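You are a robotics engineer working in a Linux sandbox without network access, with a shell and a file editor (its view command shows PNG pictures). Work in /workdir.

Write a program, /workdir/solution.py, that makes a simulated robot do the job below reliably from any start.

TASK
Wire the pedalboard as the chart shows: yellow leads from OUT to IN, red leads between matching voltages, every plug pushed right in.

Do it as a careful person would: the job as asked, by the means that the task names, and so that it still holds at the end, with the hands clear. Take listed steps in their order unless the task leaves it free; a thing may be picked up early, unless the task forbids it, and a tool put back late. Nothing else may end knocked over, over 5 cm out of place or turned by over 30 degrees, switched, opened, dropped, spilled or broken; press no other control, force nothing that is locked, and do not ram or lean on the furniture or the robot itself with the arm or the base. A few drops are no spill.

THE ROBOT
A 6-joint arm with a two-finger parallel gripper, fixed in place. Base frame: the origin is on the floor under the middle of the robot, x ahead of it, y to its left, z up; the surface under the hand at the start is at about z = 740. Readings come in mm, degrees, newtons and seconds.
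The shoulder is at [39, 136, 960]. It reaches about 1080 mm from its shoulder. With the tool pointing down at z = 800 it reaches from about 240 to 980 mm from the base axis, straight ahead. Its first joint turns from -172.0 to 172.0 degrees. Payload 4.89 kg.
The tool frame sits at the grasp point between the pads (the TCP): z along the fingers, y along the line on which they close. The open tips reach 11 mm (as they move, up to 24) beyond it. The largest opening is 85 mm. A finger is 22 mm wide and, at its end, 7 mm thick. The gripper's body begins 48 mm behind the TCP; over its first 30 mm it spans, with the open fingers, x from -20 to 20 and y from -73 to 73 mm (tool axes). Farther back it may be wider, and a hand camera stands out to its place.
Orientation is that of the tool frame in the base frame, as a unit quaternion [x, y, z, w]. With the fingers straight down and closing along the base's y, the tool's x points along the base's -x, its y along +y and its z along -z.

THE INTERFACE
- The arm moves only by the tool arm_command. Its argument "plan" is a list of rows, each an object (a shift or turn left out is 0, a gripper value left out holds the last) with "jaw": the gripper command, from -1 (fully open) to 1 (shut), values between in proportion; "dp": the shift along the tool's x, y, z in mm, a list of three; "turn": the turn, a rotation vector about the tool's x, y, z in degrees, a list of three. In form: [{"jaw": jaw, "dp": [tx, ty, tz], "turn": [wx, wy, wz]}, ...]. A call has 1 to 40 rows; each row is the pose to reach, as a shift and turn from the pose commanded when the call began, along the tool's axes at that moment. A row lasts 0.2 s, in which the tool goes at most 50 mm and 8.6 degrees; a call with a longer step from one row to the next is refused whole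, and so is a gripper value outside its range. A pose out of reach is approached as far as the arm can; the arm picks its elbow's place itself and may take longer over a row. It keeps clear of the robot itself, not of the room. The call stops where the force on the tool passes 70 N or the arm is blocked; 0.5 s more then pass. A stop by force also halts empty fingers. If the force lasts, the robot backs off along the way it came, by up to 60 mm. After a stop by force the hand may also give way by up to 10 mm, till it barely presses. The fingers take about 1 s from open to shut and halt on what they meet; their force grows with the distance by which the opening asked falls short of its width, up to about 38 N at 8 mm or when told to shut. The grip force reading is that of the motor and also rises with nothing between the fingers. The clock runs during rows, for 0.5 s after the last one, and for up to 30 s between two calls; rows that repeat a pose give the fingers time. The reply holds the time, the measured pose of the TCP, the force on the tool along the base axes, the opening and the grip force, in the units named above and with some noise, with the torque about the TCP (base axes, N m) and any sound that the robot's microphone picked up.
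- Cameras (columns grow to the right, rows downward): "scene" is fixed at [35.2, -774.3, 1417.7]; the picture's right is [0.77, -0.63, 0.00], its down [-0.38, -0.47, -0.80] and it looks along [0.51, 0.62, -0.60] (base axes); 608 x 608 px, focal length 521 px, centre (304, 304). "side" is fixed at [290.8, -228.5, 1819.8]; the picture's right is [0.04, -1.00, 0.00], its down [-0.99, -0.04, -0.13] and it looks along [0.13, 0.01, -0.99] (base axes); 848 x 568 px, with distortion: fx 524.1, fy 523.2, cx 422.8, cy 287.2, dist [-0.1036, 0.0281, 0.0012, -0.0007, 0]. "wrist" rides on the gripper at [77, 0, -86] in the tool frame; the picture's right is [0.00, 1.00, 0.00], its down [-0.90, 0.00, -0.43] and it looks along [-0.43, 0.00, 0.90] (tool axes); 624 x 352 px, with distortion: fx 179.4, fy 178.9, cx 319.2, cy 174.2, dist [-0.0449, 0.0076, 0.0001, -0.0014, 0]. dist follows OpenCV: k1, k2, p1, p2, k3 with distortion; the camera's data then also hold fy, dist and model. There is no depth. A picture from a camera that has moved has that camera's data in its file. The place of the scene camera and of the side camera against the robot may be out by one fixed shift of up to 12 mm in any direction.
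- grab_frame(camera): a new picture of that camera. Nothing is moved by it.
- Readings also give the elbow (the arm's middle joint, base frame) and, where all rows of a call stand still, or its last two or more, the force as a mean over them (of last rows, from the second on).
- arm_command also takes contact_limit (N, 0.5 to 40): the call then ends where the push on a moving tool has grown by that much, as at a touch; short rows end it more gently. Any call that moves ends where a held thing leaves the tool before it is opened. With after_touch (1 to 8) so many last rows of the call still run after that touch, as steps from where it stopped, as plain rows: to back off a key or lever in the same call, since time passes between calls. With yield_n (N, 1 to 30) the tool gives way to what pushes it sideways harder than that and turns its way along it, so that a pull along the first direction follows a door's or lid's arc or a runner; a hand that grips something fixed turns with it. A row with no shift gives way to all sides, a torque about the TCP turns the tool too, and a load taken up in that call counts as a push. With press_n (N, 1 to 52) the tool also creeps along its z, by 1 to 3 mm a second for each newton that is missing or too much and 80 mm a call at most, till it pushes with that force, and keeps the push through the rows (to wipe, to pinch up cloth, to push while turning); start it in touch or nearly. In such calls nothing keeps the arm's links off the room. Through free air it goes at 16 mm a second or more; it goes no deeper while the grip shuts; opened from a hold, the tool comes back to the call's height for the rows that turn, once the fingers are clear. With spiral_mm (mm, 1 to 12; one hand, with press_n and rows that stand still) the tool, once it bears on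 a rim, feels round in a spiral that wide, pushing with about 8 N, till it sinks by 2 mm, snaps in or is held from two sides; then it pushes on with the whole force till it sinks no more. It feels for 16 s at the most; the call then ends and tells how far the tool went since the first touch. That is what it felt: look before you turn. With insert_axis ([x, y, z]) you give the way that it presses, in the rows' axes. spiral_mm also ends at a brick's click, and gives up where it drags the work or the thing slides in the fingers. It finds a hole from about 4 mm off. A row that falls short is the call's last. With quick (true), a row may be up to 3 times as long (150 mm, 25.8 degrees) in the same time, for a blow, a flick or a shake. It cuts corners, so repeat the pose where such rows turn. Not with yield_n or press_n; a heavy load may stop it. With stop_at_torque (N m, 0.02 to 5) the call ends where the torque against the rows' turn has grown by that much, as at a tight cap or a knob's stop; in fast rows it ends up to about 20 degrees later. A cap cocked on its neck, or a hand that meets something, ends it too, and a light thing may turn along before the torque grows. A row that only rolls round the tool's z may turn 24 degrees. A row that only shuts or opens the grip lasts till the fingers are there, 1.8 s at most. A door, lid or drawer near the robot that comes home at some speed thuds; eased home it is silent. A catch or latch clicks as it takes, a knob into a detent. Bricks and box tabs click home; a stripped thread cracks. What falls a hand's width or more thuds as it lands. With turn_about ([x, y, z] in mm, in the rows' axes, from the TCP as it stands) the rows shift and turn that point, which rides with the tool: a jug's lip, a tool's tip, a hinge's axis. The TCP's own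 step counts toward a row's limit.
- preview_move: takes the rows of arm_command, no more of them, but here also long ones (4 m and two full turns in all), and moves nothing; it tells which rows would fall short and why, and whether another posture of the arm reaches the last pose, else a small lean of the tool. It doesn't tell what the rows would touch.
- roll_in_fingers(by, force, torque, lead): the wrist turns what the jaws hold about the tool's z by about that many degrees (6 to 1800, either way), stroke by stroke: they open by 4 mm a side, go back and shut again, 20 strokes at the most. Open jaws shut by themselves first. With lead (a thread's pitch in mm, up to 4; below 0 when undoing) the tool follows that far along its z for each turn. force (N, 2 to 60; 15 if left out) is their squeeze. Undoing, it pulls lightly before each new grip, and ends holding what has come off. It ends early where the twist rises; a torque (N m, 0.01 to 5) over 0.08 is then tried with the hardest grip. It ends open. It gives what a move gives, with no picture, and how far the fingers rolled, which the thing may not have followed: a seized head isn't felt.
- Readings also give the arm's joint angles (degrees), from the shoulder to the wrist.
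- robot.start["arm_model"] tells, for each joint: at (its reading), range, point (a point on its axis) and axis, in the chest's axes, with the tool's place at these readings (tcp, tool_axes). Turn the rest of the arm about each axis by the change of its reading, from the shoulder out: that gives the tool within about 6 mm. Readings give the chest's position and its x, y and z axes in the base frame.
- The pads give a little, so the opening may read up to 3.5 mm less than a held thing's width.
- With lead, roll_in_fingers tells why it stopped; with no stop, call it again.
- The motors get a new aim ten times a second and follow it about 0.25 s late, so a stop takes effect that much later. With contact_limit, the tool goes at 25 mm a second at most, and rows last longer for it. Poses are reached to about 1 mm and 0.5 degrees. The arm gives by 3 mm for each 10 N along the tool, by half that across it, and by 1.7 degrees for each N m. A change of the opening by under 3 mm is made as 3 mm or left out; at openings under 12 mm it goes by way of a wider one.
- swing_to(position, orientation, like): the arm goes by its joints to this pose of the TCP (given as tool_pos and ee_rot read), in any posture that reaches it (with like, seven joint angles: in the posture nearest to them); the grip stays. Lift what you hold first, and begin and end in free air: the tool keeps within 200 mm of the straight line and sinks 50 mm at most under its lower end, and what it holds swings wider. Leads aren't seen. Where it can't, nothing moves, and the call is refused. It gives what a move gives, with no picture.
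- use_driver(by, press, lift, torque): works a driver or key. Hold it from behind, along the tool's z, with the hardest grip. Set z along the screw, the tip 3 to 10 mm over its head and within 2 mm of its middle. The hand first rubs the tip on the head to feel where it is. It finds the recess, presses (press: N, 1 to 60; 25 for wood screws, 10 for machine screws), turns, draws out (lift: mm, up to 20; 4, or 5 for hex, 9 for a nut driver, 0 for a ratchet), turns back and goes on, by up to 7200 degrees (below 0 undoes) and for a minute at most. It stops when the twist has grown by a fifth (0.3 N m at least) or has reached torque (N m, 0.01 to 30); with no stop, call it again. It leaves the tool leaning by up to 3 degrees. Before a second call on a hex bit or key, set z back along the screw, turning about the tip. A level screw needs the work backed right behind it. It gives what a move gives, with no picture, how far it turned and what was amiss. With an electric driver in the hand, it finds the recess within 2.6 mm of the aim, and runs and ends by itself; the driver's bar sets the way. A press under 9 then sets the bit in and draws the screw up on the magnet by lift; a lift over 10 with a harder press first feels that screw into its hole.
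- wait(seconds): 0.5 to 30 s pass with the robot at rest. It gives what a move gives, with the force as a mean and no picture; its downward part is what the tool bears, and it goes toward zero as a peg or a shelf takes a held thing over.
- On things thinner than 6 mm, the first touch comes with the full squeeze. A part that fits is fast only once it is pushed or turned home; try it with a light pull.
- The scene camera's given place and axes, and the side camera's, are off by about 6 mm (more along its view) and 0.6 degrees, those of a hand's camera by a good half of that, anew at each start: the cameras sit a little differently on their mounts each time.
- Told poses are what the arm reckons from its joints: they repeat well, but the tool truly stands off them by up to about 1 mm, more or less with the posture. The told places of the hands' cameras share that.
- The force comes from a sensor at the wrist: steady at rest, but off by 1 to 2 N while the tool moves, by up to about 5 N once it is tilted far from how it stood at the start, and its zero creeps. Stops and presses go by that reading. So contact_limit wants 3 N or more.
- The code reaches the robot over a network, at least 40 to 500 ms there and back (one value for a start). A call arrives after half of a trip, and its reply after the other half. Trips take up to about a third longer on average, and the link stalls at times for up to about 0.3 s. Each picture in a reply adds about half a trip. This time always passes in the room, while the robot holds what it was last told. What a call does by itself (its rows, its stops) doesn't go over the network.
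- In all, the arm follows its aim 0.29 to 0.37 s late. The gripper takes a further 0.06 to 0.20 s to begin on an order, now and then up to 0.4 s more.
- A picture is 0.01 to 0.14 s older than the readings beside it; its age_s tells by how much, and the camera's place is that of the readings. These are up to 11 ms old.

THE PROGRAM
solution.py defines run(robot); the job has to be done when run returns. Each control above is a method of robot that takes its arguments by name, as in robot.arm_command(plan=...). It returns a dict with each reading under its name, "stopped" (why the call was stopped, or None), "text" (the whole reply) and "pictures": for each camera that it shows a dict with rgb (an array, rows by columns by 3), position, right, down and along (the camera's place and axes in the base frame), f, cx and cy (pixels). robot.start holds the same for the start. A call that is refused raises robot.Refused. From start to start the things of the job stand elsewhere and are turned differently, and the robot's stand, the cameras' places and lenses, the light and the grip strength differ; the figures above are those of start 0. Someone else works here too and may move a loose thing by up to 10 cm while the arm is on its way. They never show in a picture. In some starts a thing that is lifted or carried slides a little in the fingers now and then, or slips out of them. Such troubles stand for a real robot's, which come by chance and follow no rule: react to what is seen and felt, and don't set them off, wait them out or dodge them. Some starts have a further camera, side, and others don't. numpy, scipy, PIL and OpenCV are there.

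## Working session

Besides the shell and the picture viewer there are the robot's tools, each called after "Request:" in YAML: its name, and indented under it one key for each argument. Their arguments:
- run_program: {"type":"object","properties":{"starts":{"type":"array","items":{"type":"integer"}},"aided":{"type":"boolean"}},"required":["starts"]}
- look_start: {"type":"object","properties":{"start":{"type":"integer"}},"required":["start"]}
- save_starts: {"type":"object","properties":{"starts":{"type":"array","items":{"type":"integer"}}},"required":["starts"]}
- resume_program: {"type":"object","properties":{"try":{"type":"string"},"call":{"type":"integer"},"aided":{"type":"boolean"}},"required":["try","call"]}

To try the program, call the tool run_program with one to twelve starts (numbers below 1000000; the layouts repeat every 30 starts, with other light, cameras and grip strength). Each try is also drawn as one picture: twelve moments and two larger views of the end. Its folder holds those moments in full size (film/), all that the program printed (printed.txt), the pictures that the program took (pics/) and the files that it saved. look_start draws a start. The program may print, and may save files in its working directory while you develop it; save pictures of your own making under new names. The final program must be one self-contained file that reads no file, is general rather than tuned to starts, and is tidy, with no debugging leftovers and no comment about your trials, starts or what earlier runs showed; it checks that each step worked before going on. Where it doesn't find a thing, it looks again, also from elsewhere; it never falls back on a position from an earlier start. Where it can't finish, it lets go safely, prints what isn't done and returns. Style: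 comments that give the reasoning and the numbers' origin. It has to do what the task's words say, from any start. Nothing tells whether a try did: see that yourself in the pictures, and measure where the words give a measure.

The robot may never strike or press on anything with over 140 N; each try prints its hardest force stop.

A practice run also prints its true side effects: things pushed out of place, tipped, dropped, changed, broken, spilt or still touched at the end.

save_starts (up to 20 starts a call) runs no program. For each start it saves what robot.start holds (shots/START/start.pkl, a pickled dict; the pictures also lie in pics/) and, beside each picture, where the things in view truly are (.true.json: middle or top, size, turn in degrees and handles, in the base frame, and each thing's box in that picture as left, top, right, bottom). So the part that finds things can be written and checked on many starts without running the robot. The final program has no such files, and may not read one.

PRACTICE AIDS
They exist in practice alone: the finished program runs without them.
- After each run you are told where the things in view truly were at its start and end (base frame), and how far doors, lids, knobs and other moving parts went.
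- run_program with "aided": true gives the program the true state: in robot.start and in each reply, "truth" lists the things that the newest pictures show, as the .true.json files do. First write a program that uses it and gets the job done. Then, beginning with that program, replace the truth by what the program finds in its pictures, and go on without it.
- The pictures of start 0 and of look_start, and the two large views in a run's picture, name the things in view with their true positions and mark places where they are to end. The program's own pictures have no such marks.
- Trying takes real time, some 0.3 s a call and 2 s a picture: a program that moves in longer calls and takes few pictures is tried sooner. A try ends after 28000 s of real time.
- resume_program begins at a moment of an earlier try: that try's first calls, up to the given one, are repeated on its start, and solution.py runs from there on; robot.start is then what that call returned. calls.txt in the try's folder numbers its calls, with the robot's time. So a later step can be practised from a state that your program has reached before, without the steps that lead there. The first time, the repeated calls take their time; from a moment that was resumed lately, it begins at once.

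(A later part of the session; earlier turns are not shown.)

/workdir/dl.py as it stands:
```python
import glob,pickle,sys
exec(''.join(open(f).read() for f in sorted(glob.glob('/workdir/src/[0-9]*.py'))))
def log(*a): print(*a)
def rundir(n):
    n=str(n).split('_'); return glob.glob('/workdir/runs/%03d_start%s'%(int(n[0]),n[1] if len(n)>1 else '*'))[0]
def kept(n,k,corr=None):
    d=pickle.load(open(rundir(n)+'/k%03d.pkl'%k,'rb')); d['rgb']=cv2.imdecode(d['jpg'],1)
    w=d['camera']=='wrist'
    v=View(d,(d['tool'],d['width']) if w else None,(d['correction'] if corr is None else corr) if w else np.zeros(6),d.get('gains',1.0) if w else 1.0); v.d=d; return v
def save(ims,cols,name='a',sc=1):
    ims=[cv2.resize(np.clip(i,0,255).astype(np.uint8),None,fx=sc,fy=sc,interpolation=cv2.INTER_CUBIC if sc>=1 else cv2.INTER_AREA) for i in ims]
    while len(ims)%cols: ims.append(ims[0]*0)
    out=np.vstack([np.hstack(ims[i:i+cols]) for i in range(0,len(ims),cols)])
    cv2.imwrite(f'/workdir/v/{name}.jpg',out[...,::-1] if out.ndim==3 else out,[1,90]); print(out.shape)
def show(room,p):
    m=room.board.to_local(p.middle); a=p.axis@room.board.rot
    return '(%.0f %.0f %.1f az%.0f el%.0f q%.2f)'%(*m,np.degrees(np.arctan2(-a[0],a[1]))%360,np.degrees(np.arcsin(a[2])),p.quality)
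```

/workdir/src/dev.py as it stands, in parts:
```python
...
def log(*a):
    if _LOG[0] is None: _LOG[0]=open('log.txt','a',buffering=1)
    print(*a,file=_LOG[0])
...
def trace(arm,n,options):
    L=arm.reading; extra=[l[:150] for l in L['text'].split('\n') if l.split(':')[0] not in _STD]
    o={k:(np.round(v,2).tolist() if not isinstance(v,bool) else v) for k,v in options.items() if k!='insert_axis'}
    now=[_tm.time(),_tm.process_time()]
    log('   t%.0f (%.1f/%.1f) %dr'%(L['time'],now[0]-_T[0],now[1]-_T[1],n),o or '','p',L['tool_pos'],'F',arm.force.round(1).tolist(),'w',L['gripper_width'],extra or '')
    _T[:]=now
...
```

Request:
run_program:
  starts: [0,2,13,25]
  aided: true

```text
start 0: the program ran to its end; ended at 936 s after 559 calls; force stops 2, the hardest at 70 N; side effects: none; picture: runs/018_start0/film.png
truly, at the start (base frame, mm): yellow patch lead middle [476.0, -523.0, 744.0]; yellow patch plug middle [455.0, -442.0, 747.0], turned 20.0 degrees; yellow patch plug middle [497.0, -442.0, 747.0], turned 163.0 degrees; yellow patch lead middle [595.0, -546.0, 744.0]; yellow patch plug middle [546.0, -479.0, 747.0], turned 41.0 degrees; yellow patch plug middle [585.0, -463.0, 747.0], turned -176.0 degrees; yellow patch lead middle [654.0, -468.0, 744.0]; yellow patch plug middle [663.0, -386.0, 747.0], turned -1.0 degrees; yellow patch plug middle [702.0, -401.0, 747.0], turned 142.0 degrees; red power lead middle [350.0, 242.0, 742.0]; red power plug middle [368.0, 147.0, 746.0], turned -160.0 degrees; red power plug middle [406.0, 164.0, 746.0], turned -159.0 degrees; red power lead middle [429.0, 192.0, 742.0]; red power plug middle [431.0, 95.0, 746.0], turned 20.0 degrees; red power plug middle [471.0, 107.0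, 746.0], turned -169.0 degrees; red power lead middle [601.0, 236.0, 742.0]
truly, at the end (base frame, mm): yellow patch lead middle [519.0, -65.0, 894.0]; yellow patch plug middle [520.0, -84.0, 811.0], turned 13.0 degrees; yellow patch plug middle [521.0, -40.0, 816.0], turned 16.0 degrees; yellow patch lead middle [524.0, -169.0, 891.0]; yellow patch plug middle [520.0, -190.0, 811.0], turned 7.0 degrees; yellow patch plug middle [520.0, -144.0, 811.0], turned -9.0 degrees; yellow patch lead middle [561.0, -242.0, 837.0]; yellow patch plug middle [512.0, -273.0, 781.0], turned -86.0 degrees; yellow patch plug middle [519.0, -250.0, 811.0], turned -13.0 degrees; red power lead middle [350.0, 242.0, 742.0]; red power plug middle [368.0, 147.0, 746.0], turned -160.0 degrees; red power plug middle [406.0, 164.0, 746.0], turned -159.0 degrees; red power lead middle [429.0, 192.0, 742.0]; red power plug middle [431.0, 95.0, 746.0], turned 20.0 degrees; red power plug middle [471.0, 107.0, 746.0], turned -169.0 degrees; red power lead middle [601.0, 236.0, 742.0]
ECHO IN the plug is not where it was
ECHO IN a move ended early (stopped in row 3: the force on the tool passed its limit at 70 N (the readings are from after the stop); the commanded pose is now the measured one)
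ECHO IN the free end of the lead in TREMOLO OUT was not found
ECHO IN the free end of the lead in TREMOLO OUT was not found
DRIVE IN the lead's other plug is not in sight
DRIVE IN a move ended early (stopped in row 3: the force on the tool passed its limit at 70 N (the readings are from after the stop); the commanded pose is now the measured one)
DRIVE IN the plug is not where it was
DRIVE IN the plug is not where it was
18V the fingers shut to 0 mm
18V the fingers shut to 0 mm
18V the fingers shut to 0 mm
18V the fingers shut to 0 mm
15V the fingers shut to 0 mm
15V the fingers shut to 0 mm
15V the fingers shut to 0 mm
15V the fingers shut to 0 mm
ECHO DC the fingers shut to 0 mm
ECHO DC the fingers shut to 0 mm
ECHO DC the fingers shut to 0 mm
ECHO DC the fingers shut to 0 mm
FUZZ DC the fingers shut to 0 mm
FUZZ DC the fingers shut to 0 mm
FUZZ DC the fingers shut to 0 mm
FUZZ DC the fingers shut to 0 mm
6 in

start 2: the program ran to its end; ended at 1918 s after 861 calls; force stops 2, the hardest at 70 N; side effects: none; picture: runs/018_start2/film.png
truly, at the start (base frame, mm): yellow patch lead middle [574.0, -564.0, 744.0]; yellow patch plug middle [578.0, -481.0, 747.0], turned 2.0 degrees; yellow patch plug middle [618.0, -494.0, 747.0], turned 145.0 degrees; yellow patch lead middle [693.0, -537.0, 744.0]; yellow patch plug middle [663.0, -459.0, 747.0], turned 27.0 degrees; yellow patch plug middle [705.0, -454.0, 747.0], turned 170.0 degrees; yellow patch lead middle [811.0, -560.0, 744.0]; yellow patch plug middle [761.0, -494.0, 747.0], turned 42.0 degrees; yellow patch plug middle [800.0, -478.0, 747.0], turned -175.0 degrees; red power lead middle [562.0, 164.0, 742.0]; red power plug middle [529.0, 73.0, 746.0], turned 5.0 degrees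; red power plug middle [571.0, 68.0, 746.0], turned 159.0 degrees; red power lead middle [676.0, 233.0, 744.0]; red power plug middle [622.0, 154.0, 746.0], turned 152.0 degrees; red power plug middle [656.0, 138.0, 746.0], turned 158.0 degrees; red power lead middle [721.0, 205.0, 742.0]
truly, at the end (base frame, mm): yellow patch lead middle [748.0, -40.0, 882.0]; yellow patch plug middle [745.0, -70.0, 812.0], turned 37.0 degrees; yellow patch plug middle [742.0, -25.0, 811.0], turned -2.0 degrees; yellow patch lead middle [751.0, -149.0, 889.0]; yellow patch plug middle [752.0, -176.0, 811.0], turned 10.0 degrees; yellow patch plug middle [728.0, -148.0, 814.0], turned 8.0 degrees; yellow patch lead middle [758.0, -252.0, 895.0]; yellow patch plug middle [759.0, -281.0, 819.0], turned 32.0 degrees; yellow patch plug middle [756.0, -236.0, 811.0], turned -3.0 degrees; red power lead middle [562.0, 164.0, 742.0]; red power plug middle [529.0, 73.0, 746.0], turned 5.0 degrees; red power plug middle [571.0, 68.0, 746.0], turned 159.0 degrees; red power lead middle [668.0, 102.0, 774.0]; red power plug middle [712.0, 163.0, 747.0], turned 6.0 degrees; red power plug middle [688.0, 8.0, 823.0], turned -102.0 degrees; red power lead middle [855.0, -96.0, 805.0]
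ECHO IN the plug sits askew in the fingers
ECHO IN the fingers shut to 3 mm
TREMOLO IN the plug sits askew in the fingers
TREMOLO IN the plug is not where it was
TREMOLO IN the plug is not where it was
TREMOLO IN a move ended early (stopped in row 4: the force on the tool passed its limit at 70 N (the readings are from after the stop); the commanded pose is now the measured one)
DRIVE IN the plug sits askew in the fingers
DRIVE IN the plug is not where it was
DRIVE IN the plug is not where it was
18V a move ended early (stopped in row 1: the force on the tool passed its limit at 70 N (the readings are from after the stop); the commanded pose is now the measured one)
18V the plug sits askew in the fingers
18V the plug does not enter DRIVE DC
18V the free end had to be laid again
15V the plug is not where it was
15V the free end of the lead in 15V was not found
15V the free end of the lead in 15V was not found
15V the free end of the lead in 15V was not found
ECHO DC the plug does not enter 12V
ECHO DC the plug does not enter 12V
ECHO DC the plug does not enter 12V
ECHO DC the free end had to be laid again
FUZZ DC the plug slipped out of the fingers
FUZZ DC the plug sits askew in the fingers
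FUZZ DC the plug does not enter FUZZ DC
FUZZ DC the plug sits askew in the fingers
8 in

start 13: the program ran to its end; ended at 1832 s after 793 calls; force stops 1, the hardest at 72 N; side effects: none; picture: runs/018_start13/film.png
truly, at the start (base frame, mm): yellow patch lead middle [585.0, -593.0, 745.0]; yellow patch plug middle [531.0, -530.0, 747.0], turned 28.0 degrees; yellow patch plug middle [566.0, -513.0, 747.0], turned 2.0 degrees; yellow patch lead middle [633.0, -584.0, 747.0]; yellow patch plug middle [636.0, -502.0, 747.0], turned -17.0 degrees; yellow patch plug middle [676.0, -512.0, 747.0], turned -26.0 degrees; yellow patch lead middle [735.0, -584.0, 744.0]; yellow patch plug middle [721.0, -502.0, 747.0], turned 15.0 degrees; yellow patch plug middle [763.0, -505.0, 747.0], turned 158.0 degrees; red power lead middle [503.0, 212.0, 742.0]; red power plug middle [467.0, 122.0, 746.0], turned 3.0 degrees; red power plug middle [509.0, 115.0, 746.0], turned 157.0 degrees; red power lead middle [566.0, 171.0, 742.0]; red power plug middle [567.0, 74.0, 746.0], turned 25.0 degrees; red power plug middle [608.0, 84.0, 746.0], turned 179.0 degrees; red power lead middle [665.0, 188.0, 742.0]
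truly, at the end (base frame, mm): yellow patch lead middle [616.0, -521.0, 748.0]; yellow patch plug middle [544.0, -521.0, 750.0], turned 77.0 degrees; yellow patch plug middle [541.0, -485.0, 747.0], turned 57.0 degrees; yellow patch lead middle [611.0, -75.0, 869.0]; yellow patch plug middle [642.0, -101.0, 811.0], turned 64.0 degrees; yellow patch plug middle [639.0, -56.0, 811.0], turned -9.0 degrees; yellow patch lead middle [686.0, -640.0, 744.0]; yellow patch plug middle [748.0, -574.0, 747.0], turned -58.0 degrees; yellow patch plug middle [773.0, -660.0, 747.0], turned -61.0 degrees; red power lead middle [693.0, -44.0, 845.0]; red power plug middle [671.0, 46.0, 749.0], turned 115.0 degrees; red power plug middle [723.0, -148.0, 823.0], turned 138.0 degrees; red power lead middle [726.0, -456.0, 769.0]; red power plug middle [673.0, -345.0, 812.0], turned -66.0 degrees; red power plug middle [721.0, -603.0, 748.0], turned -57.0 degrees; red power lead middle [668.0, -128.0, 861.0]
ECHO IN the lead's other plug is not in sight
ECHO IN the lead's other plug is not in sight
ECHO IN the fingers shut to 3 mm
TREMOLO IN the lead's other plug is not in sight
TREMOLO IN no free route
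TREMOLO IN no free route
TREMOLO IN no free route
DRIVE IN no free route
DRIVE IN no free route
DRIVE IN no free route
DRIVE IN no free route
18V the plug sits askew in the fingers
15V the plug sits askew in the fingers
15V the plug sits askew in the fingers
15V the plug sits askew in the fingers
15V the plug is not home in TREMOLO DC
ECHO DC the plug slipped out of the fingers
ECHO DC the plug slipped out of the fingers
ECHO DC the fingers shut to 0 mm
ECHO DC the fingers shut to 0 mm
FUZZ DC a move ended early (stopped in row 4: the force on the tool passed its limit at 72 N (the readings are from after the stop); the commanded pose is now the measured one)
FUZZ DC the plug sits askew in the fingers
FUZZ DC the plug sits askew in the fingers
FUZZ DC the plug is not home in FUZZ DC
5 in

start 25: the program ran to its end; ended at 2299 s after 1331 calls; force stops 1, the hardest at 106 N; side effects: none; picture: runs/018_start25/film.png
truly, at the start (base frame, mm): yellow patch lead middle [576.0, -375.0, 744.0]; yellow patch plug middle [520.0, -314.0, 747.0], turned 48.0 degrees; yellow patch plug middle [557.0, -295.0, 747.0], turned -169.0 degrees; yellow patch lead middle [641.0, -381.0, 744.0]; yellow patch plug middle [638.0, -298.0, 747.0], turned 8.0 degrees; yellow patch plug middle [679.0, -307.0, 747.0], turned 151.0 degrees; yellow patch lead middle [802.0, -382.0, 744.0]; yellow patch plug middle [756.0, -313.0, 747.0], turned 39.0 degrees; yellow patch plug middle [796.0, -300.0, 747.0], turned -178.0 degrees; red power lead middle [500.0, 353.0, 742.0]; red power plug middle [461.0, 265.0, 746.0], turned 1.0 degrees; red power plug middle [502.0, 256.0, 746.0], turned 155.0 degrees; red power lead middle [593.0, 379.0, 742.0]; red power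 plug middle [584.0, 283.0, 746.0], turned 19.0 degrees; red power plug middle [625.0, 288.0, 746.0], turned 173.0 degrees; red power lead middle [679.0, 407.0, 742.0]
truly, at the end (base frame, mm): yellow patch lead middle [686.0, -130.0, 827.0]; yellow patch plug middle [731.0, -82.0, 814.0], turned 11.0 degrees; yellow patch plug middle [597.0, -144.0, 758.0], turned -144.0 degrees; yellow patch lead middle [734.0, -171.0, 890.0]; yellow patch plug middle [728.0, -187.0, 811.0], turned -9.0 degrees; yellow patch plug middle [730.0, -142.0, 811.0], turned -13.0 degrees; yellow patch lead middle [668.0, -502.0, 744.0]; yellow patch plug middle [624.0, -414.0, 747.0], turned -174.0 degrees; yellow patch plug middle [713.0, -436.0, 747.0], turned -172.0 degrees; red power lead middle [649.0, -281.0, 810.0]; red power plug middle [616.0, -390.0, 757.0], turned -90.0 degrees; red power plug middle [669.0, -163.0, 774.0], turned -9.0 degrees; red power lead middle [697.0, -289.0, 817.0]; red power plug middle [704.0, -398.0, 756.0], turned -82.0 degrees; red power plug middle [681.0, -161.0, 797.0], turned 91.0 degrees; red power lead middle [675.0, -277.0, 812.0]
ECHO IN the plug is not home in ECHO IN
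ECHO IN no room to take the plug
ECHO IN no room to take the plug
ECHO IN no room to take the plug
DRIVE IN a move ended early (stopped in row 11: the force on the tool passed its limit at 106 N (the readings are from after the stop); the commanded pose is now the measured one)
DRIVE IN the lead's other plug is not in sight
DRIVE IN the lead's other plug is not in sight
DRIVE IN the lead's other plug is not in sight
18V the plug is not home in 18V
18V the plug is not home in 18V
18V the plug is not home in 18V
18V the plug is not home in 18V
15V no free route
15V the plug sits askew in the fingers
15V the plug sits askew in the fingers
15V the plug sits askew in the fingers
ECHO DC the plug is not home in ECHO DC
ECHO DC the plug is not home in ECHO DC
ECHO DC the plug is not home in ECHO DC
ECHO DC the plug is not home in ECHO DC
FUZZ DC the plug is not home in FUZZ DC
FUZZ DC the plug is not home in FUZZ DC
FUZZ DC the plug is not home in FUZZ DC
FUZZ DC the plug is not home in FUZZ DC
3 in
```

```bash
cd /workdir; cat lg.py; python3 lg.py 18_0 | cut -c1-220 | head -120
```

```text
import sys,glob,re
# lg.py RUN_START [from_k to_k] [-t] : compact log; -t with the calls
n=sys.argv[1].split('_'); d=glob.glob('runs/%03d_start%s'%(int(n[0]),n[1]))[0]
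a=[int(x) for x in sys.argv[2:] if x.isdigit()] or [0,9999]; T='-t' in sys.argv
k=0; call=0; out=[]
for l in open(d+'/log.txt'):
    l=l.rstrip()
    m=re.match(r'   k(\d+)',l)
    if m: k=int(m[1]); call+=1; continue
    if l.startswith('   t'):
        call+=1
        if a[0]<=k<=a[1] and (T or ("['" in l and 'snap' not in l)): print('   c%d'%call,re.sub(r'\(.*?/.*?\) ','',l.strip(),count=1)[:230])
    elif a[0]<=k<=a[1]: print('k%d c%d'%(k,call),l.replace('np.float64','').replace("'",'')[:260])
k4 c8 CAL [ 519.  -167.7  805.2] -0.3 [ 0.3  0.2 -5.3 -0.  -0.1  0. ] 50 0.1
k5 c10 SCAN yellow 340 -40 [(321 31 -58.5 az111 el0 q1.00), (305 70 -58.5 az111 el0 q1.00), (286 -63 -58.5 az90 el0 q0.99), (286 -21 -58.5 az90 el0 q0.98)]
k6 c12 SCAN yellow 340 130 [(286 -63 -58.5 az92 el0 q1.02), (321 31 -58.5 az112 el0 q1.01), (286 -21 -58.5 az91 el0 q1.00), (305 70 -58.5 az112 el0 q0.99), (242 180 -58.5 az70 el0 q0.95)]
k7 c14 FIT 2 (285 -63 -59.3 az91 el1 q1.01)
k8 c16 FIT 3 (285 -63 -59.3 az90 el1 q1.01)
k8 c16 GRASP 11.6 [90. 54.  0.] 36.0 True
k9 c20 HOLD 0.625 true: out 0.0 up -0.9 tilt 2
k9 c20 PARTNER [-31.   6. -42.] (-144 5 87.1 az283 el-81 q1.04) err [ 0.6 -2.7 -0.7] at [-143.    8.   78.] tilt 9
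k10 c22 HOLD 0.125 true: out -0.4 up 0.0 tilt 2
k10 c22 PARTNER [-31.   1. -42.] (-133 -1 86.8 az291 el-81 q1.03) err [ 0.5 -3.1  0.1] at [-132.    2.   77.] tilt 10
k11 c24 HOLD -0.125 true: out -0.9 up 0.1 tilt 2
k11 c24 PARTNER [-29.   2. -42.] (-134 -2 69.8 az289 el-79 q1.02) err [ 0.2 -3.   0.1] at [-133.    1.   60.] tilt 11
k12 c26 HOLD 0.375 true: out -1.1 up -0.2 tilt 2
k12 c26 PARTNER [-27.   3. -43.] (-135 -1 69.2 az288 el-79 q1.02) err [-0.  -2.  -0.5] at [-133.    1.   60.] tilt 11
k13 c29 PARTNER [-26.   2. -28.] (-135 -4 38.6 az291 el-80 q1.04) err [ 0.4 -3.1 -1.1] at [-134.   -1.   30.] tilt 10
k14 c31 HOLD -0.125 true: out -0.3 up -0.3 tilt 2
k14 c31 PARTNER [-45.  -3. -13.] (-128 -3 36.2 az277 el-89 q1.04) err [ 0.5 -3.5 -0.6] at [-129.    0.   27.] tilt 1
k14 c33 PROBE -2.7 -6.9 [-0.8 -0.1 -0.8]
k14 c34 PUSH [  0.9   0.1 -13.2] [-0.4  0.1  3.7] False
k14 c35 PUSH [  1.1   0.2 -19.2] [-0.4  0.5  9.5] False
k14 c36 PUSH [  1.2  -0.  -25. ] [ 0.2 -0.2  9.8] False
k14 c37 PUSH [  1.3   0.2 -29.3] [-0.5  0.5 12.3] True
k14 c38 PUSH [  1.5   0.1 -29.4] [-2.1  1.1 23.8] True
k15 c42 SEAT TREMOLO OUT -0.625 True
k16 c44 STANDS (-134 12 26.7 az47 el-90 q0.97)
k17 c46 LOST (-126 -6 38.7 az71 el-89 q0.97) (-131 6 31.6 az204 el-63 q0.99)
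k17 c46 SETBACK (ECHO IN, TREMOLO OUT) the plug is not where it was
k19 c51 STANDS (-140 30 14.1 az204 el-69 q0.95)
k21 c55 BOARD yellow -128 0 []
k23 c59 BOARD yellow -83 0 [(-127 -1 35.6 az224 el-87 q0.65)]
k24 c61 FIT 3 (-128 -1 35.9 az217 el-87 q0.74)
k24 c61 GRASP 21.2 [158. -35.   2.] 36.0 True
k24 c65 PUSH [ -0.    0.  -13.6] [ 1.1 -0.3  7.5] False
k24 c66 PUSH [  0.1   0.1 -17.6] [ 0.   0.8 13.1] False
k24 c67 PUSH [  0.    0.2 -19.2] [-2.2  2.2 19.4] False
k25 c69 HOLD -1.625 true: out -2.1 up 1.1 tilt 1
k26 c72 SEAT ECHO IN -11.875 False
   c78 t128 3r  p [506.0, -33.5, 870.0] F [-2.0, 1.1, 20.2] w 3.6 ['stops so far: 1, the hardest at 70 N', 'stopped in row 3: the force on the tool passed its limit at 70 N (the readings are from after the stop); the com
k26 c78 SETBACK (ECHO IN, TREMOLO OUT) a move ended early (stopped in row 3: the force on the tool passed its limit at 70 N (the readings are from after the stop); the commanded pose is now the measured one)
   c80 t130 2r  p [506.0, -33.6, 870.0] F [-1.3, -0.3, -1.2] w 26.0 ['stops so far: 1, the hardest at 70 N']
   c81 t131 1r  p [506.0, -33.6, 890.1] F [-0.4, -0.4, -2.0] w 26.0 ['stops so far: 1, the hardest at 70 N']
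   c82 t132 1r  p [497.4, -30.2, 923.5] F [-0.5, -0.2, -2.0] w 26.0 ['stops so far: 1, the hardest at 70 N']
k28 c83 STANDS (-107 54 -31.7 az153 el-51 q0.03)
   c84 t137 14r  p [614.1, -64.5, 859.5] F [1.2, 1.1, 3.0] w 26.0 ['stops so far: 1, the hardest at 70 N']
   c86 t140 9r  p [545.0, -133.3, 860.3] F [0.5, 2.2, 2.9] w 26.0 ['stops so far: 1, the hardest at 70 N']
k30 c87 BOARD yellow -128 0 []
   c88 t142 3r  p [545.1, -178.4, 859.4] F [0.3, 2.6, 3.1] w 26.0 ['stops so far: 1, the hardest at 70 N']
   c90 t146 9r  p [613.7, -110.1, 860.2] F [1.1, 0.5, 2.8] w 26.0 ['stops so far: 1, the hardest at 70 N']
k32 c91 BOARD yellow -83 0 []
   c92 t148 5r  p [610.1, -11.3, 901.7] F [0.6, 0.3, 1.3] w 26.0 ['stops so far: 1, the hardest at 70 N']
   c94 t151 7r  p [560.7, 7.7, 921.4] F [-0.7, 0.4, -0.4] w 26.0 ['stops so far: 1, the hardest at 70 N']
k34 c95 BOARD yellow -173 30 []
   c96 t154 5r  p [609.4, -159.2, 902.4] F [0.9, 0.7, 1.0] w 26.0 ['stops so far: 1, the hardest at 70 N']
   c98 t156 5r  p [559.2, -172.4, 922.6] F [0.4, 0.4, -0.9] w 26.0 ['stops so far: 1, the hardest at 70 N']
k36 c99 BOARD yellow 7 30 []
   c100 t160 9r  p [583.9, 149.1, 882.9] F [0.2, 0.0, 1.0] w 26.0 ['stops so far: 1, the hardest at 70 N']
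k37 c101 SCAN yellow -300 0 []
   c102 t163 8r  p [772.5, -70.0, 883.9] F [0.1, 1.1, 0.6] w 26.0 ['stops so far: 1, the hardest at 70 N']
k38 c103 SCAN yellow -83 190 []
   c104 t168 17r  p [412.5, -67.1, 883.6] F [1.0, 0.7, 0.7] w 26.0 ['stops so far: 1, the hardest at 70 N']
k39 c105 SCAN yellow -83 -170 []
k39 c105 SETBACK (ECHO IN, TREMOLO OUT) the free end of the lead in TREMOLO OUT was not found
   c107 t170 2r  p [412.5, -67.1, 883.7] F [0.8, 0.5, 0.7] w 26.0 ['stops so far: 1, the hardest at 70 N']
   c108 t171 1r  p [412.3, -67.3, 903.0] F [0.5, 0.3, 0.1] w 26.0 ['stops so far: 1, the hardest at 70 N']
   c109 t172 1r  p [418.7, -65.3, 937.6] F [0.6, 0.4, 0.3] w 26.0 ['stops so far: 1, the hardest at 70 N']
k41 c110 STANDS (-128 -0 55.0 az0 el-90 q0.00)
   c111 t176 12r  p [614.2, -13.9, 859.2] F [1.7, -0.1, 2.6] w 26.0 ['stops so far: 1, the hardest at 70 N']
   c113 t179 9r  p [589.2, -108.3, 859.7] F [1.5, 2.4, 3.2] w 26.0 ['stops so far: 1, the hardest at 70 N']
k43 c114 BOARD yellow -128 0 []
   c115 t182 3r  p [588.5, -153.8, 859.7] F [1.0, 2.0, 2.9] w 26.0 ['stops so far: 1, the hardest at 70 N']
   c117 t185 9r  p [614.0, -60.1, 859.4] F [1.4, -0.7, 2.4] w 26.0 ['stops so far: 1, the hardest at 70 N']
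k45 c118 BOARD yellow -83 0 []
   c119 t188 5r  p [610.4, 21.1, 902.0] F [1.1, 0.2, 0.8] w 26.0 ['stops so far: 1, the hardest at 70 N']
   c121 t191 5r  p [560.8, 7.8, 921.5] F [0.0, 0.9, -0.6] w 26.0 ['stops so far: 1, the hardest at 70 N']
k47 c122 BOARD yellow -173 30 []
   c123 t194 5r  p [609.6, -159.1, 902.9] F [0.6, 1.2, 0.5] w 26.0 ['stops so far: 1, the hardest at 70 N']
   c125 t196 5r  p [559.9, -171.9, 922.1] F [-0.2, 0.7, -0.9] w 26.0 ['stops so far: 1, the hardest at 70 N']
k49 c126 BOARD yellow 7 30 []
   c127 t199 9r  p [583.9, 149.3, 883.1] F [0.2, -0.1, 0.7] w 26.0 ['stops so far: 1, the hardest at 70 N']
k50 c128 SCAN yellow -300 0 []
   c129 t203 8r  p [772.7, -69.8, 883.8] F [0.4, 0.4, 1.0] w 26.0 ['stops so far: 1, the hardest at 70 N']
k51 c130 SCAN yellow -83 190 []
   c131 t208 17r  p [412.6, -67.3, 883.2] F [0.8, 0.3, 1.2] w 26.0 ['stops so far: 1, the hardest at 70 N']
k52 c132 SCAN yellow -83 -170 []
k52 c132 SETBACK (ECHO IN, TREMOLO OUT) the free end of the lead in TREMOLO OUT was not found
   c134 t210 2r  p [412.6, -67.3, 883.3] F [0.7, 0.3, 1.2] w 26.0 ['stops so far: 1, the hardest at 70 N']
   c135 t211 1r  p [412.4, -67.0, 903.4] F [1.0, 0.7, 0.3] w 26.0 ['stops so far: 1, the hardest at 70 N']
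   c136 t212 1r  p [418.6, -65.6, 937.7] F [0.4, 0.0, -0.4] w 26.0 ['stops so far: 1, the hardest at 70 N']
   c137 t215 11r  p [645.4, -440.0, 884.4] F [0.5, 1.3, 0.7] w 26.0 ['stops so far: 1, the hardest at 70 N']
k54 c138 SCAN yellow 288 65 [(321 31 -58.5 az112 el0 q1.02), (305 70 -58.5 az112 el0 q1.02)]
   c139 t218 4r  p [539.9, -490.8, 884.7] F [1.4, 0.6, 0.8] w 26.0 ['stops so far: 1, the hardest at 70 N']
k55 c140 SCAN yellow 340 -40 [(321 31 -58.5 az112 el0 q0.98), (305 70 -58.5 az112 el0 q0.88)]
   c141 t221 9r  p [539.1, -491.7, 823.3] F [-1.2, 0.2, -0.9] w 26.0 ['stops so far: 1, the hardest at 70 N']
k56 c142 FIT 2 (320 31 -59.2 az113 el2 q1.04)
   c143 t226 17r  p [554.4, -502.7, 811.0] F [0.6, 2.7, 3.6] w 26.0 ['stops so far: 1, the hardest at 70 N']
k57 c144 FIT 3 (320 31 -59.3 az112 el1 q1.04)
k57 c144 GRASP 10.7 [111.  48.   0.] 42.0 True
   c145 t228 4r  p [554.3, -502.8, 765.8] F [0.5, 1.9, 3.5] w 26.0 ['stops so far: 1, the hardest at 70 N']
   c146 t230 2r  p [554.3, -502.7, 765.7] F [0.4, 2.2, 3.5] w 14.3 ['stops so far: 1, the hardest at 70 N']
   c147 t237 28r  p [500.4, -167.3, 951.6] F [-1.0, 0.3, -1.4] w 14.3 ['stops so far: 1, the hardest at 70 N']
k58 c148 HOLD 0.125 true: out -0.4 up -0.0 tilt 0
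k58 c148 PARTNER [-26.   3. -43.] (-36 2 87.1 az282 el-78 q1.03) err [-0.8 -3.5 -0.5] at [-33.   6.  78.] tilt 12
   c149 t240 11r  p [500.6, -180.6, 951.4] F [-1.3, 0.6, -2.0] w 14.3 ['stops so far: 1, the hardest at 70 N']
k59 c150 HOLD 0.125 true: out -0.3 up 0.3 tilt 0
k59 c150 PARTNER [-32.  -1. -43.] (-29 -2 86.5 az290 el-80 q1.01) err [ 0.6 -3.7 -0.2] at [-28.   2.  77.] tilt 10
   c151 t244 10r  p [500.8, -180.8, 889.3] F [-0.7, 0.1, -1.3] w 14.3 ['stops so far: 1, the hardest at 70 N']
k60 c152 PARTNER [-30.  -1. -22.] (-26 -2 45.6 az293 el-80 q1.03) err [ 1.2 -3.7 -0.1] at [-26.   2.  36.] tilt 10
   c153 t248 15r  p [500.6, -193.2, 870.4] F [-1.1, 0.1, -1.1] w 14.3 ['stops so far: 1, the hardest at 70 N']
k61 c154 HOLD -0.125 true: out -0.3 up 0.4 tilt 0
k61 c154 PARTNER [-42.   2.  -6.] (-22 2 43.6 az287 el-86 q0.89) err [-0.6  0.3 -2.3] at [-21.   2.  36.] tilt 4
k61 c154 MISS [3.1 2.3 0. ]
   c155 t252 15r  p [500.9, -180.7, 950.9] F [-1.0, 0.2, -2.3] w 14.3 ['stops so far: 1, the hardest at 70 N']
k62 c156 HOLD -0.125 true: out 0.1 up 0.8 tilt 0
k62 c156 PARTNER [-30.  -0. -43.] (-27 -2 86.4 az291 el-79 q1.00) err [ 1.2 -3.2 -0.2] at [-27.   2.  77.] tilt 11
   c157 t256 12r  p [497.3, -174.4, 934.2] F [-0.7, 0.1, -1.1] w 14.3 ['stops so far: 1, the hardest at 70 N']
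k63 c158 HOLD 0.125 true: out 0.4 up 0.3 tilt 0
k63 c158 PARTNER [-29.   1. -43.] (-33 -5 69.3 az292 el-79 q1.01) err [-0.3 -2.9 -0.3] at [-31.  -1.  60.] tilt 11
   c159 t260 11r  p [496.5, -173.7, 934.0] F [-0.7, -0.2, -1.3] w 14.3 ['stops so far: 1, the hardest at 70 N']
k64 c160 HOLD -0.125 true: out 0.7 up 0.7 tilt 0
k64 c160 PARTNER [-30.   1. -43.] (-34 -6 69.3 az294 el-79 q1.00) err [ 0.3 -2.9 -0.3] at [-33.  -2.  60.] tilt 11Traceback (most recent call last):
  File "/workdir/lg.py", line 12, in <module>
    if a[0]<=k<=a[1] and (T or ("['" in l and 'snap' not in l)): print('   c%d'%call,re.sub(r'\(.*?/.*?\) ','',l.strip(),count=1)[:230])
                                                                 ~~~~~^^^^^^^^^^^^^^^^^^^^^^^^^^^^^^^^^^^^^^^^^^^^^^^^^^^^^^^^^^^^^^^^^^
BrokenPipeError: [Errno 32] Broken pipe
```

```bash
cd /workdir; sed -i "s/if l.split(':')\[0\] not in _STD\]/if l.split(':')[0] not in _STD+('stops so far',)]/" src/dev.py
cat > lg.py <<'E'
import sys,glob,re,signal
signal.signal(signal.SIGPIPE,signal.SIG_DFL)
# lg.py RUN_START [from_k to_k] [-t] : compact log; -t with the calls
n=sys.argv[1].split('_'); d=glob.glob('runs/%03d_start%s'%(int(n[0]),n[1]))[0]
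a=[int(x) for x in sys.argv[2:] if x.isdigit()] or [0,9999]; T='-t' in sys.argv
k=0; call=0; out=[]
for l in open(d+'/log.txt'):
    l=l.rstrip()
    m=re.match(r'   k(\d+)',l)
    if m: k=int(m[1]); call+=1; continue
    if l.startswith('   t'):
        call+=1
        l=re.sub(r"'stops so far[^']*'(, )?",'',l).replace('[]','')
        if a[0]<=k<=a[1] and (T or ("['" in l and 'snap' not in l)): print('   c%d'%call,re.sub(r'\(.*?/.*?\) ','',l.strip(),count=1)[:170])
    elif a[0]<=k<=a[1]: print('k%d c%d'%(k,call),l.replace('np.float64','').replace("'",'')[:170])
E
python3 lg.py 18_0 24 26 -t; cat ks.py; python3 ks.py 18_0:14,15,16,17,18,24,25,26,27 3 1.0 
```

```text
k24 c61 FIT 3 (-128 -1 35.9 az217 el-87 q0.74)
k24 c61 GRASP 21.2 [158. -35.   2.] 36.0 True
   c62 t106 4r  p [507.8, -34.6, 857.3] F [-1.5, -0.6, -1.1] w 26.0
   c63 t108 2r  p [508.1, -33.3, 857.1] F [-0.1, 2.0, -1.2] w 14.3
   c64 t109 3r  p [507.1, -34.1, 857.0] F [-3.0, 0.4, -1.6] w 14.3
   c65 t111 3r  p [507.3, -34.2, 852.4] F [-1.9, 0.0, 5.9] w 14.3
k24 c65 PUSH [ -0.    0.  -13.6] [ 1.1 -0.3  7.5] False
   c66 t112 3r  p [507.2, -34.1, 848.4] F [-3.0, 1.1, 11.5] w 14.3
k24 c66 PUSH [  0.1   0.1 -17.6] [ 0.   0.8 13.1] False
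   c67 t114 3r  p [507.0, -34.0, 846.7] F [-5.2, 2.5, 17.8] w 14.3
k24 c67 PUSH [  0.    0.2 -19.2] [-2.2  2.2 19.4] False
   c68 t115 1r  p [507.0, -34.0, 846.7] F [-0.6, -0.8, -1.6] w 14.3
k25 c69 HOLD -1.625 true: out -2.1 up 1.1 tilt 1
   c70 t117 2r  p [507.0, -34.0, 846.7] F [-1.0, -0.8, -1.6] w 21.6
   c71 t118 3r  p [514.1, -36.8, 869.5] F [-1.6, -0.2, -2.1] w 21.6
k26 c72 SEAT ECHO IN -11.875 False
   c73 t120 6r  p [506.2, -33.8, 875.9] F [-0.6, -0.2, -1.8] w 21.6
   c74 t122 2r  p [506.1, -33.7, 876.1] F [-0.7, 0.1, -0.9] w 3.1
   c75 t124 3r  p [506.1, -33.6, 875.7] F [-2.6, 0.8, 9.5] w 3.6
   c76 t125 3r  p [506.3, -33.7, 875.6] F [-4.2, 1.9, 21.6] w 3.9
   c77 t127 3r  p [506.5, -33.8, 874.6] F [-7.5, 2.5, 30.7] w 3.9
   c78 t128 3r  p [506.0, -33.5, 870.0] F [-2.0, 1.1, 20.2] w 3.6 ['stopped in row 3: the force on the tool passed its limit at 70 N (the readings are from after the stop); the 
k26 c78 SETBACK (ECHO IN, TREMOLO OUT) a move ended early (stopped in row 3: the force on the tool passed its limit at 70 N (the readings are from after the stop); the commanded 
# ks.py RUN_START k,k,k cols scale [x0,y0,x1,y1] -> v/a.jpg
exec(open('/workdir/dl.py').read())
ims=[]
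for part in sys.argv[1].split('+'):
    r,ks=part.split(':')
    for k in ks.split(','):
        im=kept(r,int(k)).rgb
        if len(sys.argv)>4:
            x0,y0,x1,y1=map(int,sys.argv[4].split(',')); im=im[y0:y1,x0:x1]
        im=np.ascontiguousarray(im); cv2.putText(im,r+':'+k,(2,12),0,0.4,(255,0,255),1); ims.append(im)
save(ims,int(sys.argv[2]),'a',float(sys.argv[3]))
(1056, 1872, 3)
```

View /workdir/v/a.jpg

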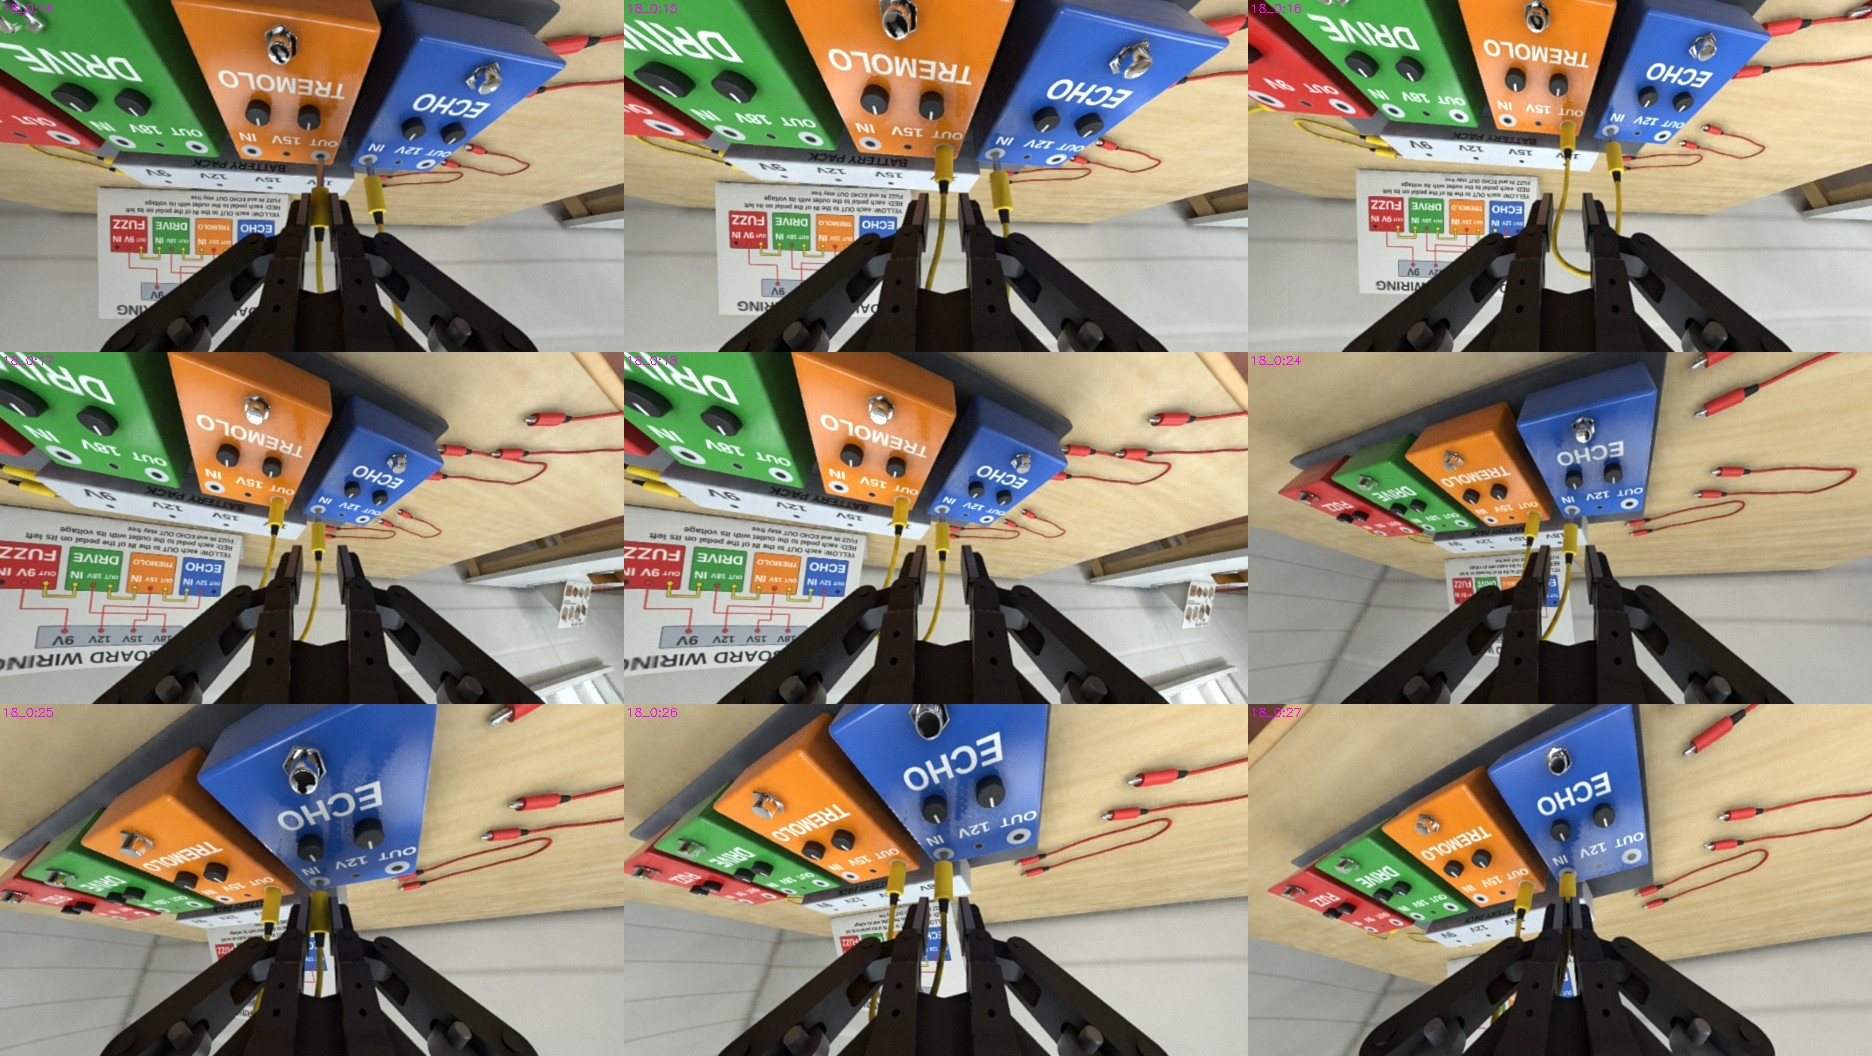

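```bash
cd /workdir; python3 lg.py 18_0 64 200 | grep -v "SCAN\|BOARD" | head -70
```

```text
k64 c160 HOLD -0.125 true: out 0.7 up 0.7 tilt 0
k64 c160 PARTNER [-30.   1. -43.] (-34 -6 69.3 az294 el-79 q1.00) err [ 0.3 -2.9 -0.3] at [-33.  -2.  60.] tilt 11
k65 c162 PARTNER [-25.   2. -29.] (-31 -5 38.4 az292 el-77 q1.03) err [ 1.1 -3.2 -1.2] at [-30.  -1.  30.] tilt 12
k66 c164 HOLD -0.125 true: out -0.2 up 0.6 tilt 0
k66 c164 PARTNER [-46.  -3. -14.] (-24 -2 35.7 az291 el-89 q1.02) err [ 0.3 -2.3 -1.1] at [-24.  -0.  27.] tilt 1
k66 c166 PROBE -2.8 -6.5 [-0.8  0.3 -0.9]
k66 c167 PUSH [  1.    0.5 -12.2] [-0.3  1.1  6.2] False
k66 c168 PUSH [  1.4   0.1 -17.4] [-0.9  1.7 12.1] False
k66 c169 PUSH [  1.4  -0.8 -19. ] [-1.3  1.8 20.6] False
k67 c171 HOLD 0.125 true: out 0.7 up -0.0 tilt 1
k68 c174 SEAT DRIVE OUT -10.375 False
k68 c180 PRESS 5.6 [-1.8  2.7 24.8] True
k69 c184 SEAT DRIVE OUT -0.875 True
k70 c186 STANDS (-26 8 30.2 az191 el-83 q1.05)
k71 c188 FIT 2 (-23 1 33.6 az30 el-84 q0.98)
k71 c188 GRASP 21.2 [194. -41.  -1.] 36.0 True
k72 c193 HOLD -2.625 true: out 1.6 up 3.0 tilt 4
k72 c195 PROBE 0.2 0.2 [-1.7  3.  18.7]
   c197 t319 5r {'press_n': 10, 'spiral_mm': 7} p [509.4, -144.5, 849.2] F [-1.2, 0.6, 4.8] w 14.0 ['the tool went since the first touch: [0.8, 0.2, -14.6]', 'stopped in row 5: i
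k72 c197 SPIRAL [  5.    0.4 -13.7]
k72 c198 PUSH [ -1.1  -0.2 -13.8] [-7.2  0.8 16.7] False
k73 c200 HOLD -0.875 true: out -3.5 up -0.2 tilt 2
k74 c203 SEAT TREMOLO IN -16.625 False
k74 c210 PRESS 3.6 [-4.   3.1 22.7] True
k75 c214 SEAT TREMOLO IN -0.875 True
k78 c221 FIT 2 (225 141 -59.8 az65 el-4 q0.97)
k79 c223 FIT 3 (226 141 -59.8 az68 el-1 q1.00)
k79 c223 GRASP 11.4 [68. 54.  0.] 36.0 True
k80 c227 HOLD 0.125 true: out -0.0 up -0.0 tilt 1
k80 c227 PARTNER [-29.   6. -42.] (69 4 88.3 az283 el-79 q0.97) err [ 1.5 -3.5  0.6] at [69.  8. 78.] tilt 10
k81 c229 HOLD 0.125 true: out -0.1 up 0.6 tilt 1
k81 c229 PARTNER [-32.  -0. -42.] (77 -3 88.2 az294 el-80 q1.00) err [ 0.6 -3.8  0.5] at [78.  1. 78.] tilt 10
k82 c231 PARTNER [-29.  -0. -21.] (80 -3 45.4 az294 el-80 q1.00) err [ 1.2 -3.4 -0.3] at [80.  1. 36.] tilt 10
k83 c233 HOLD -0.375 true: out -0.1 up 0.4 tilt 1
k83 c233 PARTNER [-40.  -2.  -4.] (86 -3 45.8 az298 el-87 q0.87) err [ 1.2 -4.1 -0. ] at [85.  1. 36.] tilt 4
k83 c233 MISS [3.6 1.6 0. ]
k84 c235 HOLD 0.125 true: out 0.6 up -0.0 tilt 1
k84 c235 PARTNER [-30.  -0. -42.] (80 -3 88.4 az295 el-80 q1.01) err [ 0.7 -4.2  0.7] at [80.  1. 78.] tilt 11
k85 c237 HOLD 0.375 true: out -0.2 up 0.6 tilt 1
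k85 c237 NO PARTNER (75 7 82.0 az277 el-79 q0.00)
k85 c237 SETBACK (DRIVE IN, FUZZ OUT) the leads other plug is not in sight
k86 c241 PUT (320 0 -56.1 az360 el-0 q1.00)
k88 c249 FIT 2 (394 -25 -59.3 az335 el1 q1.00)
k89 c252 FIT 3 (394 -25 -59.3 az336 el2 q1.01)
k89 c252 GRASP 11.9 [-24.  54.  -0.] 36.0 True
k90 c257 HOLD 0.625 true: out -1.0 up -0.3 tilt 3
k90 c257 PARTNER [ 36.   9. -48.] (148 8 81.7 az71 el-81 q0.99) err [ 0.1 -2.6 -0.1] at [146.  11.  72.] tilt 10
k91 c259 HOLD -0.125 true: out -0.9 up -0.4 tilt 3
k91 c259 PARTNER [ 35.   6. -49.] (137 3 81.6 az60 el-80 q0.97) err [-0.2 -2.1 -0.1] at [135.   6.  72.] tilt 11
k92 c261 HOLD 0.125 true: out -0.7 up 0.2 tilt 3
k92 c261 PARTNER [ 32.   6. -49.] (133 -5 69.1 az64 el-79 q1.00) err [-0.7 -2.4  0.4] at [132.  -1.  59.] tilt 12
k93 c263 HOLD 0.125 true: out -0.2 up -0.5 tilt 3
k93 c263 PARTNER [ 29.   5. -49.] (133 -5 68.6 az67 el-79 q0.99) err [-0.9 -2.5 -0.1] at [132.  -1.  59.] tilt 12
k94 c266 PARTNER [ 27.   3. -34.] (134 -5 39.6 az69 el-79 q1.01) err [-0.8 -2.9 -0.1] at [133.  -1.  30.] tilt 11
k95 c268 HOLD -0.125 true: out -0.8 up 0.1 tilt 3
k95 c268 PARTNER [ 44.  -2. -14.] (128 -3 36.4 az42 el-89 q1.02) err [-0.9 -3.2 -0.5] at [128.   1.  27.] tilt 1
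k95 c270 PROBE -1.6 -6.5 [-0.1  0.2 -0.9]
k95 c271 PUSH [  0.3  -0.2 -12.3] [-0.9  1.4  4.3] False
k95 c272 PUSH [  0.3  -0.5 -18.3] [-1.4  2.3  9.1] False
k95 c273 PUSH [  0.2  -0.9 -23.8] [-2.6  0.4 11.1] False
k95 c274 PUSH [  0.7  -0.8 -28.7] [-0.2  0.7 10.4] True
k95 c275 PUSH [  0.8  -0.8 -29.3] [-1.   2.1 21.4] True
k96 c279 SEAT DRIVE IN -0.625 True
k97 c281 STANDS (133 9 27.0 az87 el-87 q0.98)
k98 c283 FIT 2 (128 -0 33.8 az354 el-79 q0.84)
k98 c283 GRASP 21.1 [173. -47.   0.] 36.0 True
k99 c288 HOLD -2.875 true: out 2.1 up 2.9 tilt 10
k99 c290 PROBE 0.5 0.5 [-1.5  2.4 14.9]
   c292 t516 5r {'press_n': 10, 'spiral_mm': 7} p [501.0, -295.5, 861.4] F [-0.6, 0.0, 6.2] w 14.3 ['the tool went since the first touch: [-5.9, 0.5, -3.0]', ]
k99 c292 SPIRAL [-5.4 -0.3 -2.6]
```

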